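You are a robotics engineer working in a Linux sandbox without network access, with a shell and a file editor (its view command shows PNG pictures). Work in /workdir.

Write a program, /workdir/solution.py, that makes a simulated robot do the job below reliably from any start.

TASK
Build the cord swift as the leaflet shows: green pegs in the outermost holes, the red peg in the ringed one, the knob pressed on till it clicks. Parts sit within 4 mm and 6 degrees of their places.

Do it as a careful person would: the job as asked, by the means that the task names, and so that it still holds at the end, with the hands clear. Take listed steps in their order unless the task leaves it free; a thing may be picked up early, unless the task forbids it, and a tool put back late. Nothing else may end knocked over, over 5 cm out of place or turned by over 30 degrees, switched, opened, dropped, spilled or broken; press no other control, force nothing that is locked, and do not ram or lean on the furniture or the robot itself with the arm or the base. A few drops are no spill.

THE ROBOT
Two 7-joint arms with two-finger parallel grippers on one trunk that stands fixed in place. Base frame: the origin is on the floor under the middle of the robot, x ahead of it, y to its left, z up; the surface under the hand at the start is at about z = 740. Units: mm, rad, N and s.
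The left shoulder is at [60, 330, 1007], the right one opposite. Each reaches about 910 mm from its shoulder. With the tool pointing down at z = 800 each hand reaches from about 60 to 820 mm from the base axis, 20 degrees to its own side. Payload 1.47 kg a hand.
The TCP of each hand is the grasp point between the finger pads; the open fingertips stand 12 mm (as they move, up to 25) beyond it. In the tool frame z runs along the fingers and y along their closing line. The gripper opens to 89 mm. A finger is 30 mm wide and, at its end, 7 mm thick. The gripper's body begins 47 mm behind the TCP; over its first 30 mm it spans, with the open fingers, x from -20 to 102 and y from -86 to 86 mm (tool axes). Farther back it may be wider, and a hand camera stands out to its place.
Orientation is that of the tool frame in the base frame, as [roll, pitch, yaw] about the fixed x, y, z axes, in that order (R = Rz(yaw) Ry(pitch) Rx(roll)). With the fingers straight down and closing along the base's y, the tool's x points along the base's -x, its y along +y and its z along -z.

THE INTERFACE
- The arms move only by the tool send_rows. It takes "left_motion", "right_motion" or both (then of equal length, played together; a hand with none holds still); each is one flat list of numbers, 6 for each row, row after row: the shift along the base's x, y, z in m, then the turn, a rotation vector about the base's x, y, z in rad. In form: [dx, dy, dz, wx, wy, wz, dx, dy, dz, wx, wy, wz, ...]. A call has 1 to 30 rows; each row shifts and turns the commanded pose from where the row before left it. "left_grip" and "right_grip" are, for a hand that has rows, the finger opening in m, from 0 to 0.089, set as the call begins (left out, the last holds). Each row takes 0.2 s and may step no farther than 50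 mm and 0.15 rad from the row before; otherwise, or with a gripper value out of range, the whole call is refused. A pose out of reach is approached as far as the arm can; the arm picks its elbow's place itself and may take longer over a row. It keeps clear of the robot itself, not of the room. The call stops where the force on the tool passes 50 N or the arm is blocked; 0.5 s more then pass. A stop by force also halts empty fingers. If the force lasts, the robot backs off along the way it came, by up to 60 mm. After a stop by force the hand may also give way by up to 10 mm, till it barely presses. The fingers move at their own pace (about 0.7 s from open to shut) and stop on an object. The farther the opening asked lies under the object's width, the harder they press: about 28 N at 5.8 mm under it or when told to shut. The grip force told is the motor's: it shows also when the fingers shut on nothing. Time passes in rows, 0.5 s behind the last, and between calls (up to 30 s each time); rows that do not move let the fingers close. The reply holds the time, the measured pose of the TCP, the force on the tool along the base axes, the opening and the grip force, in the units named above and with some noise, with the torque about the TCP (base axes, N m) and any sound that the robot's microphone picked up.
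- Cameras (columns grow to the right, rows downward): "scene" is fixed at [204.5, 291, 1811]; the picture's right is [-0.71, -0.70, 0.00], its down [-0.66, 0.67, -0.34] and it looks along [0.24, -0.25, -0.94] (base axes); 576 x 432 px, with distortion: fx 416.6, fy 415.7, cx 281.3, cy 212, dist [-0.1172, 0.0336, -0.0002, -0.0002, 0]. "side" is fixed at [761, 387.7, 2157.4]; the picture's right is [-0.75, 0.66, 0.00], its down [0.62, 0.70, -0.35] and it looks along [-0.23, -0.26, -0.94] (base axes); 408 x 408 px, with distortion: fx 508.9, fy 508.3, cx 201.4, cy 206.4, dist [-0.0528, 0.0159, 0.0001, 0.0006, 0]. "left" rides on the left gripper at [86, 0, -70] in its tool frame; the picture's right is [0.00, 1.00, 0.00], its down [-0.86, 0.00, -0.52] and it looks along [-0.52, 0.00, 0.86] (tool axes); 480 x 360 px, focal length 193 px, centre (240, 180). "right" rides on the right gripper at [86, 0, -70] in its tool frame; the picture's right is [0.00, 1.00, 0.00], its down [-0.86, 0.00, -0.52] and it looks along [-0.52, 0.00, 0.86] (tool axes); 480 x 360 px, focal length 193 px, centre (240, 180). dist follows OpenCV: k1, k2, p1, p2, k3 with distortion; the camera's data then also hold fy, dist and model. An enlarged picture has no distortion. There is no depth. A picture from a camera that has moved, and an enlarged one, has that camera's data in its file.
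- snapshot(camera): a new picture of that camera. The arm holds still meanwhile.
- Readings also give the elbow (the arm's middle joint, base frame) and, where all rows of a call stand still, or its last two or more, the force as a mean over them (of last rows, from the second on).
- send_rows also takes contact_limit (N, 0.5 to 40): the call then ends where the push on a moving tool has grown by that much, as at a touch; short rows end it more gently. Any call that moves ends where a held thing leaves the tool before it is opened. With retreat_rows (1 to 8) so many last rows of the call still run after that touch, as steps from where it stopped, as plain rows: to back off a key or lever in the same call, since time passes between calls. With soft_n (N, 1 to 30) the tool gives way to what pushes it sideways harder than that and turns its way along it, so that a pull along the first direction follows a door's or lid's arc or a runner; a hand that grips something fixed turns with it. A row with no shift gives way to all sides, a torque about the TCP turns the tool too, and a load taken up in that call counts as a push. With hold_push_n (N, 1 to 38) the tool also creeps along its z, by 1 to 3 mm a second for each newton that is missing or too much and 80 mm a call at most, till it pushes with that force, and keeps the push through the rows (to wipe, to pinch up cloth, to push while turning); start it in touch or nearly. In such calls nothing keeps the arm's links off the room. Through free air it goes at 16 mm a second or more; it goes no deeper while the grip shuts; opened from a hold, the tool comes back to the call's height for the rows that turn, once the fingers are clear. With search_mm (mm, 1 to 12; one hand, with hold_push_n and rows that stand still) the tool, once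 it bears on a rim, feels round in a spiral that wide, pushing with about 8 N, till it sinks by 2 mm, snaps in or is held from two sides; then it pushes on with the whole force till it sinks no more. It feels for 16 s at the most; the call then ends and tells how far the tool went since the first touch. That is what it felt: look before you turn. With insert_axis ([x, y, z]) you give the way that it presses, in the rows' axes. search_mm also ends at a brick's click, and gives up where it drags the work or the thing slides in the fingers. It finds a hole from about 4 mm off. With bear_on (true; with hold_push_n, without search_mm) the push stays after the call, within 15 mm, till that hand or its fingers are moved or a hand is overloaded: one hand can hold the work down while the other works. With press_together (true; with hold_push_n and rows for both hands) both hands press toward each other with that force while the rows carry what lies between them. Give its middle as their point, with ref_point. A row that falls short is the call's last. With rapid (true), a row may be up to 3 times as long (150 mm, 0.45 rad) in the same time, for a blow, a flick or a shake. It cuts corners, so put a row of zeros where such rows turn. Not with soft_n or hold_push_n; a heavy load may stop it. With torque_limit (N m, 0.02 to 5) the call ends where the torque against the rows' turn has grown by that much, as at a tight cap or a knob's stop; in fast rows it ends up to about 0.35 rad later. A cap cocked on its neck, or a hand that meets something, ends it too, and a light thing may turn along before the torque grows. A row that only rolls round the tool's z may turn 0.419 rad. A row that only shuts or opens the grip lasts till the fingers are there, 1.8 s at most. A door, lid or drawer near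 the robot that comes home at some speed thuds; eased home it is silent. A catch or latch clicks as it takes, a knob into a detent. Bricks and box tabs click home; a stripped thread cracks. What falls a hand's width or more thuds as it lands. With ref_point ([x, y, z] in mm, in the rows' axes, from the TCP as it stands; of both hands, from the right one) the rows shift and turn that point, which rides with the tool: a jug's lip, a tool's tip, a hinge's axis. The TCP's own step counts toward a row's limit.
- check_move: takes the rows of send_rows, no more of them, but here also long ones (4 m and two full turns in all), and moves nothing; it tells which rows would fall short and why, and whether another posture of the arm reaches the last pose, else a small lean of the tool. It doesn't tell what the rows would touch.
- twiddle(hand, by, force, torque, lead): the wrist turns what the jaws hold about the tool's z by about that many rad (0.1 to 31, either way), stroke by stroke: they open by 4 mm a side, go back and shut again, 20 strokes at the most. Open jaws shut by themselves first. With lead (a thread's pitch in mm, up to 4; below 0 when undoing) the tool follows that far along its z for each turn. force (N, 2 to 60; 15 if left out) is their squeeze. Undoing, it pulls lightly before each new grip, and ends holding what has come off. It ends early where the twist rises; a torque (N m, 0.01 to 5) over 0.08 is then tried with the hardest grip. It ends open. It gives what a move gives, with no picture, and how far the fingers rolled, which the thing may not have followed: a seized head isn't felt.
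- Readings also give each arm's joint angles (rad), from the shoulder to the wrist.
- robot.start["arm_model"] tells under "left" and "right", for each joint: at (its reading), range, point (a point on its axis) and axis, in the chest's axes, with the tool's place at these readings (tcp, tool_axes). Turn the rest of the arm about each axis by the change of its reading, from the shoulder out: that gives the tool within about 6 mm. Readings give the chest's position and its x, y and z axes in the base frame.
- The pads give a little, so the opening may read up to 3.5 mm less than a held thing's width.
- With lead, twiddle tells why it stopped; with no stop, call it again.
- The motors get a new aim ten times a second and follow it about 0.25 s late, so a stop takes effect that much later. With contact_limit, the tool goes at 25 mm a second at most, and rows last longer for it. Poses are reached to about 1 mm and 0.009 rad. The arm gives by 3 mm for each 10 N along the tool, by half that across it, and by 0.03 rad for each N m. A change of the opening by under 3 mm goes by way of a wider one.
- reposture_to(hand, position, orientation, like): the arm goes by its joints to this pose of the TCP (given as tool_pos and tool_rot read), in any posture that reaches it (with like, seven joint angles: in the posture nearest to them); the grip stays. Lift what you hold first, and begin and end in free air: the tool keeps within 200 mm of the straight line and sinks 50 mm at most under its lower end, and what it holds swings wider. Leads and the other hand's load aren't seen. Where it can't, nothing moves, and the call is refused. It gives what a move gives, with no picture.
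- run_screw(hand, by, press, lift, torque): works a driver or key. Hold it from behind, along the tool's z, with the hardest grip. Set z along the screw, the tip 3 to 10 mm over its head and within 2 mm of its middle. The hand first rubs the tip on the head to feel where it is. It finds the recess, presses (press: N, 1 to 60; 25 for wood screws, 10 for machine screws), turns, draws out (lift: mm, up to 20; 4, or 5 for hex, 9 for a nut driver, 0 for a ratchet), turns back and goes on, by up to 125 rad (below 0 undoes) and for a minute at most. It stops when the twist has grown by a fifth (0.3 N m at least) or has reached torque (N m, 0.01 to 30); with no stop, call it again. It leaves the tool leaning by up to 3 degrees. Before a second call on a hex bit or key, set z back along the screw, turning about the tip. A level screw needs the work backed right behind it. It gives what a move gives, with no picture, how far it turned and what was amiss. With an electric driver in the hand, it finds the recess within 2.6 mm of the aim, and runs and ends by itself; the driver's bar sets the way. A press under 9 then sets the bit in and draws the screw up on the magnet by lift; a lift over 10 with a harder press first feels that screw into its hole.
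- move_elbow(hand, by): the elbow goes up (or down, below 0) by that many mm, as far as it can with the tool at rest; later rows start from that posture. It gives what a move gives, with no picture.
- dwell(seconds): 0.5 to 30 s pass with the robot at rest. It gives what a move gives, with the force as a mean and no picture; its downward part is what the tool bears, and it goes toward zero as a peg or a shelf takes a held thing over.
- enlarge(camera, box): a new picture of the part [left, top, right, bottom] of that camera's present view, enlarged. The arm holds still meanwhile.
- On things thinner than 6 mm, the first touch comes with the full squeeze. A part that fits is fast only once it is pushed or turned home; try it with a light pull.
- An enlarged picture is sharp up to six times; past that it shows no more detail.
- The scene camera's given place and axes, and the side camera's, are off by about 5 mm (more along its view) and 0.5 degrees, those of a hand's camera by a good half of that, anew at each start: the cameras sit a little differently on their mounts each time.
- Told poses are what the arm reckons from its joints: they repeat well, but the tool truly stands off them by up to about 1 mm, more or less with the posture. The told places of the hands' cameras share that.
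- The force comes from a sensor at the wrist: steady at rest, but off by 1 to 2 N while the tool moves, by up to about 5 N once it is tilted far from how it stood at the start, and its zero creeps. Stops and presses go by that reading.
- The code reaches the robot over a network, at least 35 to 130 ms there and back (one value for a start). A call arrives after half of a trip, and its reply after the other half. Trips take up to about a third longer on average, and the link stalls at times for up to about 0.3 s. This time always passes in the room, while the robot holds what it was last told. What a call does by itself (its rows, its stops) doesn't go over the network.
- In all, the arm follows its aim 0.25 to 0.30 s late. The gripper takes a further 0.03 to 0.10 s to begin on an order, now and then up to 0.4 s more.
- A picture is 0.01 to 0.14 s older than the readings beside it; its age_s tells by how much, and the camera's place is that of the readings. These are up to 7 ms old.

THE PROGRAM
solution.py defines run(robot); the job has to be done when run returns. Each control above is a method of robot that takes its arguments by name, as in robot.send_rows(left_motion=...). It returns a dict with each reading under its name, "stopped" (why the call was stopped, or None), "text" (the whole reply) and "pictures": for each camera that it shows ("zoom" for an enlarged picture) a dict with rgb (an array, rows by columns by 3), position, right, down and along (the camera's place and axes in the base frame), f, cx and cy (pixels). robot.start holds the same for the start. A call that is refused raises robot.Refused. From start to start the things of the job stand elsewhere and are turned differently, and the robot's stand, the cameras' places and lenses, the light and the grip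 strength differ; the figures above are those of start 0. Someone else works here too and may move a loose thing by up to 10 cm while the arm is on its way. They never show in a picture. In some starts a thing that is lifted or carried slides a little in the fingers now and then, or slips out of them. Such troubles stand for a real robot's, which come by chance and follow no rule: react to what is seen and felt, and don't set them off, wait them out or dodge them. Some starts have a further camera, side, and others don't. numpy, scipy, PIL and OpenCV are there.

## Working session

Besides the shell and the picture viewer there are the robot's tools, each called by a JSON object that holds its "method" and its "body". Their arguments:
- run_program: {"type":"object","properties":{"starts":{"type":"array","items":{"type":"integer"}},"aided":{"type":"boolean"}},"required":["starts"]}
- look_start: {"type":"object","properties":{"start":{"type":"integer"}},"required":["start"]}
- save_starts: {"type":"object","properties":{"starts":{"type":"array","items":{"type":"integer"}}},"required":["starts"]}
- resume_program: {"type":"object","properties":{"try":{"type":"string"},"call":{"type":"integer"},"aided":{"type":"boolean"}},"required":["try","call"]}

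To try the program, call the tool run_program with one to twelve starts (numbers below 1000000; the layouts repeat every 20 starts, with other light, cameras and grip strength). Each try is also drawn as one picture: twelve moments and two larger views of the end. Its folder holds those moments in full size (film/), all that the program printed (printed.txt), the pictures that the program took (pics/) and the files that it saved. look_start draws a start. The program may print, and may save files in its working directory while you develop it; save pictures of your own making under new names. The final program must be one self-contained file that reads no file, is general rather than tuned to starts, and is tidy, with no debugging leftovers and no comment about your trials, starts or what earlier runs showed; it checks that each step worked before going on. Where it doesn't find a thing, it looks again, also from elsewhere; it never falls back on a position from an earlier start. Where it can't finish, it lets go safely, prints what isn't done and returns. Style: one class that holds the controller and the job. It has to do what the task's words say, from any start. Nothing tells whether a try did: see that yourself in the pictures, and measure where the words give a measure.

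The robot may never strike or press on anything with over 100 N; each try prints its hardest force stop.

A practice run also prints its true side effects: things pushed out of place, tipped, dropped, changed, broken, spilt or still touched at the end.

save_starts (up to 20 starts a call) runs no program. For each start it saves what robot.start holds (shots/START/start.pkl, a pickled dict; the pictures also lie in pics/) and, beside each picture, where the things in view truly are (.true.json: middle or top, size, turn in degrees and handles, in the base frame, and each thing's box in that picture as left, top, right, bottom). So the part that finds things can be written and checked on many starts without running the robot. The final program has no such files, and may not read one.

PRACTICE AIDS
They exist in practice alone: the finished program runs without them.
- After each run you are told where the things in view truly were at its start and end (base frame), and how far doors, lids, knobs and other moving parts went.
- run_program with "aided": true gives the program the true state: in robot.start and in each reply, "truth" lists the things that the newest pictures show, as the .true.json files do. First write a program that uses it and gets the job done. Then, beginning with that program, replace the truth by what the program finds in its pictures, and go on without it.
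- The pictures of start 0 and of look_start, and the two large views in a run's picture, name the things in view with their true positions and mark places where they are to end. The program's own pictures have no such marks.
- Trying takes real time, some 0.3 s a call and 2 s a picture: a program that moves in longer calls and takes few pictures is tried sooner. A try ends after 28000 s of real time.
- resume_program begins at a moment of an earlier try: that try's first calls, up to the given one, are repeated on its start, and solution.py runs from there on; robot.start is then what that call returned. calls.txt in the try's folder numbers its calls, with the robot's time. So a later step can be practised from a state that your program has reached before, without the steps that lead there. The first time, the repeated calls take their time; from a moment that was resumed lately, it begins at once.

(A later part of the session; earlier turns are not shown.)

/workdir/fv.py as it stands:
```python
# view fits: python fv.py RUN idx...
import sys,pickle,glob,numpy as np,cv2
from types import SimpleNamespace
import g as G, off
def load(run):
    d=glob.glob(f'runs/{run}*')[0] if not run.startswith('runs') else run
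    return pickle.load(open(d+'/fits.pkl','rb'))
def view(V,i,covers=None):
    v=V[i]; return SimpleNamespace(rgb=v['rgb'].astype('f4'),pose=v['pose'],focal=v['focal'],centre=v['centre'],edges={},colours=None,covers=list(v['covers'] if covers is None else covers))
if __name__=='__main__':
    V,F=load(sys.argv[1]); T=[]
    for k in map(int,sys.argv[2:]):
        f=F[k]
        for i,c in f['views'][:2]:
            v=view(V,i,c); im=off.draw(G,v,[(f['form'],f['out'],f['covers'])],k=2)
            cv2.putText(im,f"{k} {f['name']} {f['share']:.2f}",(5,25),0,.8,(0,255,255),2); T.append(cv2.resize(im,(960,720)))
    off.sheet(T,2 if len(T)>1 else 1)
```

```bash
cd /workdir && grep -v "^   #.*{} .*ELBOW" runs/013_start5/log.txt | sed -n '22,400p' | sed 's/stopped in row/row/; s/(right hand): the force on the tool changed by a//; s/(left hand): the force on the tool changed by as//; s/{.contact_limit.: \([0-9]*\)}/L\1/; s/ELBOW \(-*[0-9]*\).*/E\1/; s/  */ /g' | grep -v "L5" | cut -c1-150
```

```text
TAKE pale foot #34 t=47.0 l p=[ 430. 319. 1079.8] F=[ 0. 0.5 -0.6] w=39.6 cost 3.9 tilt 0.00 at [ 0. 0. 27.89]
 truth pale swift foot [502.0, -105.0, 754.0] -82.0 0 [740.0, 768.0]
 truth pale swift foot [502.0, -105.0, 754.0] -82.0 0 [740.0, 768.0]
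 fit#19 pale foot q=0.84 d=[-0.2 -0.14 0. ] r=[ 0. -0. 0.18] at=[ 501.88 -106.55 740. ] yaw=-82.5 t=0.3
 #41 t=73.1 l p=[ 502.3 -107.2 767.8] F=[-0.9 1. 0.3] w=40.0 {} e=[-0.1 0.1 0.1] r=[-0.01 0.11 -0. ] 
LEAVE pale foot #42
 truth pale swift foot [524.0, 11.0, 784.0] -15.0 0 [769.0, 798.0]
 truth pale swift foot [524.0, 11.0, 784.0] -15.0 0 [770.0, 799.0]
 fit#20 pale foot q=0.92 d=[-1.4 -0.39 -0.52] r=[-0.01 0.19 -0.08] at=[524.28 11.07 770.03] yaw=-14.7 t=0.3
 #47 t=80.0 l p=[527.2 10.2 772.5] F=[-0.2 0.7 -2.1] w=40.0 L8 e=[-0.09 -0.05 -0.86] r=[0.11 0.07 0.18] 
 #48 t=80.8 l p=[526.8 10.4 768.9] F=[-0.4 0.5 -1.9] w=40.0 L8 e=[-0.49 0.15 0.04] r=[ 0.08 -0.04 0.18] 
 #49 t=82.0 l p=[527.8 9.7 767.8] F=[-0.8 1.3 1.5] w=40.0 L8 e=[ 0.51 -0.55 10.44] r=[ 0.06 -0.09 0.06] STOP row 3 much 
 truth pale swift foot [526.0, 10.0, 754.0] -15.0 0 [740.0, 768.0]
 truth pale swift foot [526.0, 10.0, 754.0] -15.0 0 [740.0, 768.0]
 fit#21 pale foot q=0.84 d=[-0.2 -0.6 0. ] r=[-0. -0. -0.02] at=[526.21 9.95 740. ] yaw=-15.0 t=0.2
TAKE dark foot #53 t=85.4 r p=[ 430.7 -319.8 1080.3] F=[ 0.1 0.5 -0.6] w=39.6 cost 5.4 tilt 0.00 at [-56. 0. 27.89]
 truth dark swift foot [487.0, 215.0, 754.0] 5.0 0 [740.0, 768.0]
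 truth dark swift foot [487.0, 215.0, 754.0] 5.0 0 [740.0, 768.0]
 fit#22 dark foot q=0.97 d=[-1.25 0.57 -0. ] r=[ 0. -0. -0.05] at=[486.99 214.89 740. ] yaw=4.6 t=0.3
 #62 t=102.4 r p=[431.5 210.7 767. ] F=[ 0.1 0.7 -0.4] w=40.0 {} e=[-0.7 0.5 0. ] r=[0.11 0.01 0.11] 
LEAVE dark foot #63
 truth dark swift foot [526.0, 10.0, 812.0] 75.0 0 [798.0, 826.0]
 truth dark swift foot [526.0, 10.0, 812.0] 75.0 0 [798.0, 826.0]
 fit#23 dark foot q=0.93 d=[-0.37 0.57 1.05] r=[ 0.02 0.76 -0.08] at=[526.82 8.95 796.99] yaw=75.1 t=0.3
 fit#24 other q=0.94 d=[ 0.69 -0.14 -0. ] r=[ 0. 0. -0.09] at=[526.84 9.64 740. ] yaw=-15.0 t=0.1
 fit#25 pale foot q=0.94 d=[ 0. 0. -0.] r=[ 0. 0. -0.] at=[526.84 9.64 740. ] yaw=-15.0 t=0.1
 #68 t=110.0 r p=[512. -43.7 803.4] F=[-0.1 0. -1.8] w=40.0 L8 e=[0.1 0.07 0.47] r=[-0.26 -0.12 0.13] E-81
 #69 t=111.0 r p=[512.1 -43.6 797.9] F=[ 0.2 0.2 -2. ] w=40.0 L8 e=[ 0.2 0.17 -0.53] r=[ 0.21 -0.13 0.13] E-83
 #70 t=112.8 r p=[511.7 -43.4 780.6] F=[ 0.4 0.6 -2.1] w=40.0 L8 e=[-0.2 0.37 21.67] r=[ 0.05 -0.09 -0.39] STOP row 7 s muc E-84
 truth dark swift foot [526.0, 10.0, 813.0] 75.0 1 [797.0, 829.0]
 truth dark swift foot [526.0, 10.0, 813.0] 75.0 1 [798.0, 829.0]
 fit#26 dark foot q=0.89 d=[ 0.09 -0.04 -1.16] r=[ 0.03 -0.48 0.13] at=[526.39 9.16 798.61] yaw=75.0 t=0.3
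 fit#27 other q=0.97 d=[-0.34 0.78 0. ] r=[ 0. 0. -0.04] at=[526.71 10.48 740. ] yaw=-15.1 t=0.1
 fit#28 pale foot q=0.97 d=[-0. 0. 0.] r=[ 0. 0. -0.] at=[526.71 10.48 740. ] yaw=-15.1 t=0.1
 #78 t=119.0 r p=[511.9 -43.4 801.2] F=[ 0.6 0.5 -2.4] w=40.0 L8 e=[ 0.19 -0.28 -0.58] r=[ 0.14 -0.08 0.03] E-81
 #79 t=119.8 r p=[511.3 -43.1 797.7] F=[ 0.4 0.3 -2. ] w=40.0 L8 e=[-0.41 0.02 0.42] r=[-0.05 -0.15 0.03] E-81
 #80 t=122.5 r p=[511.7 -42.7 766.9] F=[ 0. 0.3 -0.4] w=40.0 L8 e=[-0.01 0.42 9.12] r=[ 0.06 -0.18 0.03] STOP row 10 s mu E-85
 truth dark swift foot [526.0, 12.0, 754.0] 75.0 0 [740.0, 768.0]
 truth dark swift foot [526.0, 12.0, 754.0] 75.0 0 [740.0, 768.0]
 fit#29 dark foot q=0.89 d=[-0.03 0.15 -0. ] r=[ 0. -0. 0.09] at=[526.6 10.95 740. ] yaw=75.0 t=0.2
TAKE axle #84 t=125.9 r p=[511.1 -43.4 827.3] F=[ 0.4 0. -0.6] w=53.2 cost 0.8 tilt 0.00 at [ 0. 0. 71.85]
 truth steel axle [683.0, -374.0, 792.0] -82.0 0 [748.0, 835.0]
 truth steel axle [683.0, -374.0, 792.0] -82.0 0 [748.0, 835.0]
 fit#30 axle q=0.94 d=[-1.37 0.05 -0. ] r=[-0.06 0.3 -0. ] at=[ 681.73 -374.77 748. ] yaw=7.8 t=0.1
 #93 t=137.4 r p=[ 681.9 -374.5 819.6] F=[0.1 0.3 0. ] w=9.9 {} e=[-0.5 0.7 -0.3] r=[0. 0. 0.] 
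LEAVE axle #94
 truth steel axle [526.0, 12.0, 842.0] -60.0 0 [798.0, 886.0]
 truth steel axle [526.0, 12.0, 842.0] -60.0 0 [798.0, 885.0]
 fit#31 axle q=0.86 d=[ 0.32 0.02 -1.4 ] r=[0.09 0.4 0. ] at=[526.84 11.59 799.75] yaw=30.1 t=0.1
 fit#32 other q=0.70 d=[ 0.44 0.61 -0. ] r=[ 0. 0. -0.16] at=[526.12 11.53 740. ] yaw=74.9 t=0.2
 fit#33 dark foot q=0.90 d=[-0.41 0.01 0. ] r=[-0. -0. 0.] at=[526. 11.14 740. ] yaw=74.9 t=0.1
 #101 t=146.8 r p=[526.1 11. 844.8] F=[ 0.4 0.6 -0.7] w=9.9 L8 e=[ 0.33 -0.05 0.35] r=[-0.1 -0.06 0.19] 
 #102 t=147.9 r p=[525.9 10.8 840.1] F=[ 0.3 0.2 -0.8] w=9.9 L8 e=[ 0.13 -0.25 0.15] r=[ 0.28 0.23 -0.33] 
 #103 t=150.3 r p=[525.9 11.1 814.5] F=[ 1.5 1.4 -0.3] w=9.9 L8 e=[ 0.13 0.05 10.05] r=[ 0.05 -0.3 0.19] STOP row 9 s muc 
 truth steel axle [525.0, 11.0, 787.0] -60.0 0 [743.0, 830.0]
 truth steel axle [525.0, 11.0, 787.0] -60.0 0 [743.0, 830.0]
 fit#34 axle q=0.86 d=[-0.56 0.28 0. ] r=[-0. 0. 0.] at=[525.88 11.2 744. ] yaw=30.1 t=0.1
TAKE spacer #107 t=153.7 l p=[ 430. 320.4 1080.7] F=[-0.1 0.5 -0.3] w=39.6 cost 6.6 tilt 0.00 at [ 0. 0. 25.62]
 truth white spacer [654.0, 62.0, 750.0] 74.0 0 [740.0, 760.0]
 truth white spacer [654.0, 62.0, 750.0] 74.0 0 [740.0, 760.0]
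 fit#35 spacer q=0.82 d=[-0.6 -0.06 -0. ] r=[-0. 0. -0.] at=[653.65 61.33 740. ] yaw=-0.0 t=0.2
 #116 t=167.6 l p=[653.3 61.6 766. ] F=[ 0.1 0.7 -0.3] w=50.0 {} e=[0.4 0.2 0.7] r=[0. 0. 0.] 
LEAVE spacer #117
 truth white spacer [525.0, 12.0, 870.0] 119.0 0 [860.0, 880.0]
 truth white spacer [525.0, 11.0, 870.0] 119.0 0 [860.0, 880.0]
 fit#36 spacer q=0.90 d=[ 0.85 0.46 -0.46] r=[-0.06 0.08 0.01] at=[525.75 10.83 860.44] yaw=45.2 t=0.2
 fit#37 other q=0.83 d=[-0.73 -0.62 -0. ] r=[-0. -0. -0.1] at=[526.42 10.27 740. ] yaw=74.8 t=0.1
 fit#38 dark foot q=0.98 d=[ 0.26 0.03 -0. ] r=[0. 0. 0.02] at=[526.46 10.53 740. ] yaw=74.8 t=0.1
 #123 t=174.9 l p=[525.3 11.8 861.8] F=[ 0. 0.8 -0.6] w=50.0 L8 e=[-0.46 0.62 -0.36] r=[0.04 0.02 0.18] 
 #124 t=175.9 l p=[526.1 10.9 858. ] F=[-0.1 0.7 -0.8] w=50.0 L8 e=[ 0.34 -0.28 0.34] r=[0.04 0.02 0.18] 
 #125 t=180.3 l p=[526.4 11.1 794.1] F=[-0.4 0.6 0.5] w=50.0 L8 e=[ 0.64 -0.08 10.94] r=[-0.34 -0.23 -0.33] STOP row 19 muc 
 truth white spacer [526.0, 11.0, 778.0] 118.0 0 [768.0, 788.0]
 truth white spacer [526.0, 11.0, 778.0] 118.0 0 [768.0, 788.0]
 fit#39 spacer q=0.98 d=[-0.13 0.69 0. ] r=[-0. 0. -0.] at=[526.61 10.7 768. ] yaw=44.5 t=0.2
TAKE pale arm #129 t=183.8 l p=[526.1 11.3 854.6] F=[-0.4 0.9 -0.1] w=62.4 cost 4.5 tilt 0.00 at [70. 0. 27.55]
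 truth pale swift arm [481.0, 316.0, 750.0] 171.0 0 [740.0, 760.0]
 truth pale swift arm [481.0, 316.0, 750.0] 171.0 0 [740.0, 760.0]
 fit#40 pale arm q=0.75 d=[-0.15 -0.22 0. ] r=[-0. -0. -0.23] at=[481.18 315.32 740. ] yaw=-8.7 t=0.2
 #138 t=195.1 l p=[550.6 305.1 768.5] F=[-0.1 0.6 -0.1] w=32.1 {} e=[0.2 0. 0.4] r=[-0.02 -0.11 -0. ] 
LEAVE pale arm #139
 truth pale swift arm [526.0, 11.0, 869.0] 165.0 1 [857.0, 880.0]
 truth pale swift arm [526.0, 10.0, 869.0] 165.0 1 [857.0, 880.0]
 fit#41 pale arm q=0.51 d=[-0.59 -0.19 -0.67] r=[-0.01 -0.87 0.34] at=[526.18 11.67 862.36] yaw=-15.5 t=0.3
 fit#42 other q=0.97 d=[-0.54 0.17 -0. ] r=[-0. 0. -0.05] at=[526.15 10.06 740. ] yaw=74.7 t=0.1
 fit#43 dark foot q=0.97 d=[-0. 0. -0.] r=[-0. 0. -0.] at=[526.15 10.05 740. ] yaw=74.7 t=0.0
 #144 t=202.3 l p=[593.6 -9. 864.2] F=[-0.5 0.7 -1.6] w=32.1 L8 e=[-0.43 -0.35 0.31] r=[ 0.14 -0.26 0.2 ] 
 #145 t=203.3 l p=[594.5 -8.4 859. ] F=[-0.6 0.6 -1.7] w=32.1 L8 e=[ 0.47 0.25 -0.39] r=[-0.23 -0.05 -0.27] 
 #146 t=207.0 l p=[594.4 -8.4 811.5] F=[-1.2 1.7 -2. ] w=32.1 L8 e=[0.37 0.25 6.61] r=[ 0.16 0.26 -0.21] STOP row 14 muc 
 truth pale swift arm [526.0, 10.0, 798.0] 165.0 0 [788.0, 808.0]
 truth pale swift arm [526.0, 10.0, 798.0] 165.0 0 [788.0, 808.0]
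 fit#44 pale arm q=0.55 d=[ 0.1 -0.13 -0. ] r=[0. 0. 0.51] at=[526.52 10.48 788. ] yaw=-14.9 t=0.2
TAKE dark arm #150 t=210.4 r p=[ 430.1 -320.1 1081.4] F=[ 0.1 0.7 -0.7] w=39.6 cost 5.2 tilt 0.00 at [-70. 0. 27.55]
 truth dark swift arm [535.0, -306.0, 750.0] -3.0 0 [740.0, 760.0]
 truth dark swift arm [535.0, -306.0, 750.0] -3.0 0 [740.0, 760.0]
 fit#45 dark arm q=0.92 d=[ 0.41 0.02 -0. ] r=[0. 0. 0.04] at=[ 534.78 -305.86 740. ] yaw=-3.0 t=0.3
 #160 t=224.1 r p=[ 465.1 -301.8 767.4] F=[0. 0.5 0.2] w=32.1 {} e=[0.1 0. 0.1] r=[0. 0. 0.] 
LEAVE dark arm #161
 truth dark swift arm [527.0, 11.0, 872.0] 75.0 1 [861.0, 882.0]
 truth dark swift arm [527.0, 11.0, 872.0] 75.0 1 [861.0, 883.0]
 fit#46 dark arm q=0.89 d=[-0.22 0.5 0.44] r=[0.05 0.7 0.2 ] at=[527.11 10.3 861.81] yaw=74.6 t=0.4
 fit#47 other q=0.63 d=[-0.34 -1.18 0. ] r=[ 0. 0. -0.34] at=[525.88 9.43 788. ] yaw=-15.3 t=0.1
 fit#48 pale arm q=0.63 d=[ 0. -0. 0.] r=[ 0. 0. -0.] at=[525.89 9.43 788. ] yaw=-15.3 t=0.1
 #167 t=233.1 r p=[507.2 -58.6 865. ] F=[ 0. 0.6 -1.7] w=32.1 L8 e=[ 0.16 -1. 0.01] r=[ 0.02 -0.17 -0.09] 
 #168 t=234.1 r p=[506.5 -58. 860.1] F=[-0.1 0.8 -1.7] w=32.1 L8 e=[-0.54 -0.4 -0.39] r=[-0.03 -0.16 -0.09] 
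 #169 t=237.5 r p=[508.2 -57.4 809.7] F=[-1.3 -0.4 5.6] w=32.1 L8 e=[1.16 0.2 3.71] r=[ 0.29 -0.07 -0.03] 
 truth dark swift arm [526.0, 11.0, 798.0] 75.0 0 [788.0, 808.0]
 truth dark swift arm [526.0, 11.0, 798.0] 75.0 0 [788.0, 808.0]
 fit#49 dark arm q=0.80 d=[-0.21 0.52 0. ] r=[-0. -0. 0.13] at=[526.56 9.69 788. ] yaw=74.8 t=0.2
TAKE collar #173 t=241.8 r p=[506.7 -57.8 866.1] F=[-0.1 1. -0.9] w=44.8 cost 9.3 tilt 0.00 at [ 0. 0. 26.17]
 truth brass collar [608.0, -93.0, 745.0] 17.0 0 [740.0, 750.0]
 truth brass collar [608.0, -93.0, 745.0] 17.0 0 [740.0, 750.0]
 fit#50 collar q=0.88 d=[ 0.42 -0.34 0. ] r=[ 0. -0. 0.] at=[608.16 -93.83 740. ] yaw=0.1 t=0.2
 #181 t=251.1 r p=[608.2 -93.7 765.7] F=[ 0. 0.7 -0.7] w=30.0 {} e=[0. 0. 0.2] r=[0. 0. 0.] 
LEAVE collar #182
 truth brass collar [525.0, 10.0, 866.0] -14.0 0 [861.0, 871.0]
 truth brass collar [525.0, 11.0, 866.0] -14.0 0 [861.0, 872.0]
 fit#51 collar q=0.89 d=[ 0.91 -0.46 -1.74] r=[ 0.09 -1.21 0. ] at=[525.71 10. 861.67] yaw=-30.5 t=0.2
 fit#52 other q=0.67 d=[1.1 0.77 0. ] r=[0. 0. 0.25] at=[526.1 10.96 788. ] yaw=75.1 t=0.2
 fit#53 dark arm q=0.70 d=[-0.42 -0. 0. ] r=[0. 0. 0.04] at=[526. 10.55 788. ] yaw=75.1 t=0.1
 #188 t=258.4 r p=[525.2 9.5 861.8] F=[-0.1 0.6 -1.1] w=30.0 L8 e=[-0.04 -0.1 0.39] r=[-0. 0. 0.21] 
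 #189 t=259.4 r p=[525.4 9.3 856.8] F=[ 0. 0.6 -1.2] w=30.0 L8 e=[ 0.16 -0.3 -0.11] r=[-0. 0. -0.31] 
 #190 t=261.9 r p=[525.3 10.3 833.6] F=[0.5 1.2 0. ] w=30.0 L8 e=[ 0.06 0.7 11.19] r=[-0. 0. -0.31] STOP row 9 s muc 
 truth brass collar [525.0, 11.0, 813.0] -14.0 0 [808.0, 818.0]
 truth brass collar [525.0, 11.0, 813.0] -14.0 0 [808.0, 818.0]
 fit#54 collar q=0.92 d=[ 0.09 -1.15 0. ] r=[-0. -0. 0.] at=[525.56 10.2 808. ] yaw=-30.2 t=0.2
TAKE knob #194 t=265.3 l p=[ 430.8 318.8 1081.2] F=[-0.1 1. 0.4] w=39.6 cost 6.8 tilt 0.00 at [ 0. 0. 26.55]
 truth yellow ball knob [414.0, -79.0, 754.0] 7.0 0 [740.0, 767.0]
 truth yellow ball knob [414.0, -79.0, 754.0] 7.0 0 [740.0, 767.0]
 fit#55 knob q=0.98 d=[ 1.42 -0.24 0. ] r=[ 0. -0. -0.] at=[414.23 -79.17 740. ] yaw=-0.0 t=0.1
 #203 t=279.4 l p=[414. -79.1 766.6] F=[-0.1 0.5 0.2] w=31.2 {} e=[-0.4 -0.2 -0.1] r=[0. 0. 0.] 
LEAVE knob #204
 truth yellow ball knob [526.0, 10.0, 874.0] -23.0 0 [861.0, 888.0]
 truth yellow ball knob [526.0, 11.0, 875.0] -23.0 0 [861.0, 888.0]
 fit#56 knob q=0.92 d=[-0.09 -0.98 -0.54] r=[0.04 0.31 0.01] at=[526.51 10.08 861.19] yaw=-30.0 t=0.1
 fit#57 other q=0.64 d=[ 0.39 -1.08 -0. ] r=[ 0. 0. -0.14] at=[527.14 10.65 788. ] yaw=74.9 t=0.3
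 fit#58 dark arm q=0.74 d=[-0.1 -0.01 -0. ] r=[ 0. 0. -0.01] at=[527.12 10.55 788. ] yaw=74.9 t=0.1
 #210 t=286.5 l p=[526.8 11. 861.5] F=[0. 0.9 0.3] w=31.2 L8 e=[ 0.44 1.06 -1.51] r=[0.05 0.09 0.11] 
 #211 t=287.3 l p=[525.7 10.1 858.6] F=[0.1 0.5 0.1] w=31.2 L8 e=[-0.66 0.16 0.09] r=[0.05 0.09 0.11] 
 TEXT 212 ['heard: snap']
 #212 t=289.2 l p=[526.9 9.4 845.4] F=[ 1. 0.4 -0.3] w=31.2 L8 e=[ 0.54 -0.54 11.39] r=[-0.25 -0.42 0.17] STOP row 7 much 
 truth yellow ball knob [527.0, 10.0, 833.0] -24.0 2 [819.0, 847.0]
 truth yellow ball knob [527.0, 10.0, 833.0] -24.0 2 [819.0, 847.0]
 fit#59 knob q=0.82 d=[-0.74 -0.78 0. ] r=[ 0. -0. 0.] at=[526.82 9.6 818. ] yaw=-29.9 t=0.1
TAKE green peg 1 #216 t=292.6 r p=[ 430. -320.4 1079.7] F=[ 0. 1. -0.7] w=39.6 cost 1.4 tilt 0.15 at [ -0.78 0. 106.92]
 truth long green peg [445.0, -407.0, 803.0] -82.0 0 [748.0, 858.0]
 truth long green peg [445.0, -407.0, 803.0] -82.0 0 [748.0, 858.0]
 fit#60 green peg 1 q=1.00 d=[-0.9 1.02 -0. ] r=[ 0.09 -0.13 0. ] at=[ 444.27 -406.27 748. ] yaw=7.8 t=0.1
 #225 t=305.5 r p=[ 443.4 -406.8 855.2] F=[-0.1 0.5 -0.3] w=14.0 {} e=[-0.1 0. -0.1] r=[0. 0. 0.] 
LEAVE green peg 1 #226
 TEXT 227 ['heard: thud']
 #227 t=310.6 r p=[641.7 -89.4 939.7] F=[-1. 1.4 -1.8] w=0.0 {} e=[-38.62 -57.91 -5.22] r=[ 0.19 0.43 -3.24] STOP row 13 (right hand): the held thing 
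TROUBLE RuntimeError('the green peg 1 is not in the fingers') #228
Traceback (most recent call last):
 File "solution.py", line 1075, in run
 try: B.run()
 ~~~~~^^
 File "solution.py", line 1016, in run
 self.advance()
 ~~~~~~~~~~~~^^
 File "solution.py", line 1071, in advance
 try: return super().advance()
 ~~~~~~~~~~~~~~~^^
 File "solution.py", line 1003, in advance
 self.leave(name, grasp)
 ~~~~~~~~~~^^^^^^^^^^^^^
 File "solution.py", line 1067, in leave
 log('LEAVE',n,f'#{s.robot.n}'); return super().leave(n,*a,**k)
 ~~~~~~~~~~~~~^^^^^^^^^^
 File "solution.py", line 952, in leave
 views = self.look_at_load((goal(lead) @ self.held.pose)[:3, 3])
 File "solution.py", line 905, in look_at_load
 self.check_hold()
 ~~~~~~~~~~~~~~~^^
 File "solution.py", line 901, in check_hold
 raise RuntimeError(f"the {name} is not in the fingers")
RuntimeError: the green peg 1 is not in the fingers

END ['pale foot', 'dark foot', 'axle', 'spacer', 'pale arm', 'dark arm', 'collar', 'knob'] 393 24
```

View /workdir/runs/013_start5/film.png

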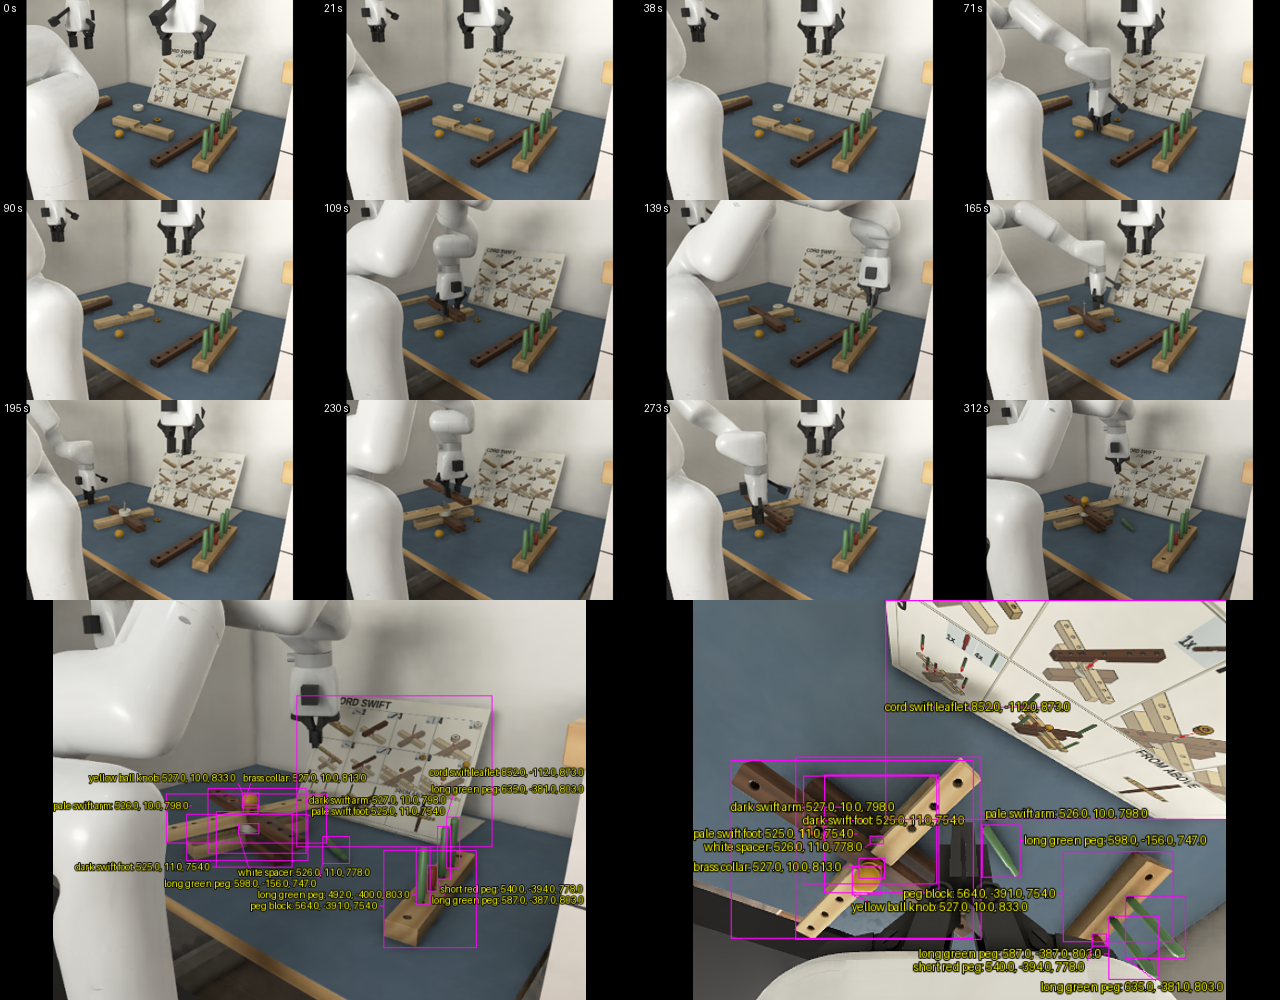

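```bash
cd /workdir
grep -i -m3 "held thing" runs/013_start5/calls.txt | cut -c1-400; sed -n '226,228p' runs/013_start5/calls.txt | cut -c1-300; sed -i 's/cv2.resize(im,(960,720))/cv2.resize(im,(640,480),interpolation=cv2.INTER_AREA)/; s/off.sheet(T,2 if len(T)>1 else 1)/off.sheet(T,min(len(T),4 if len(T)>6 else 2 if len(T)<5 else 3))/' fv.py; python fv.py 013 41 44 46 53 56 35
```

```text
226 307.5 s send_rows
227 310.6 s send_rows
228 312.4 s send_rows
```

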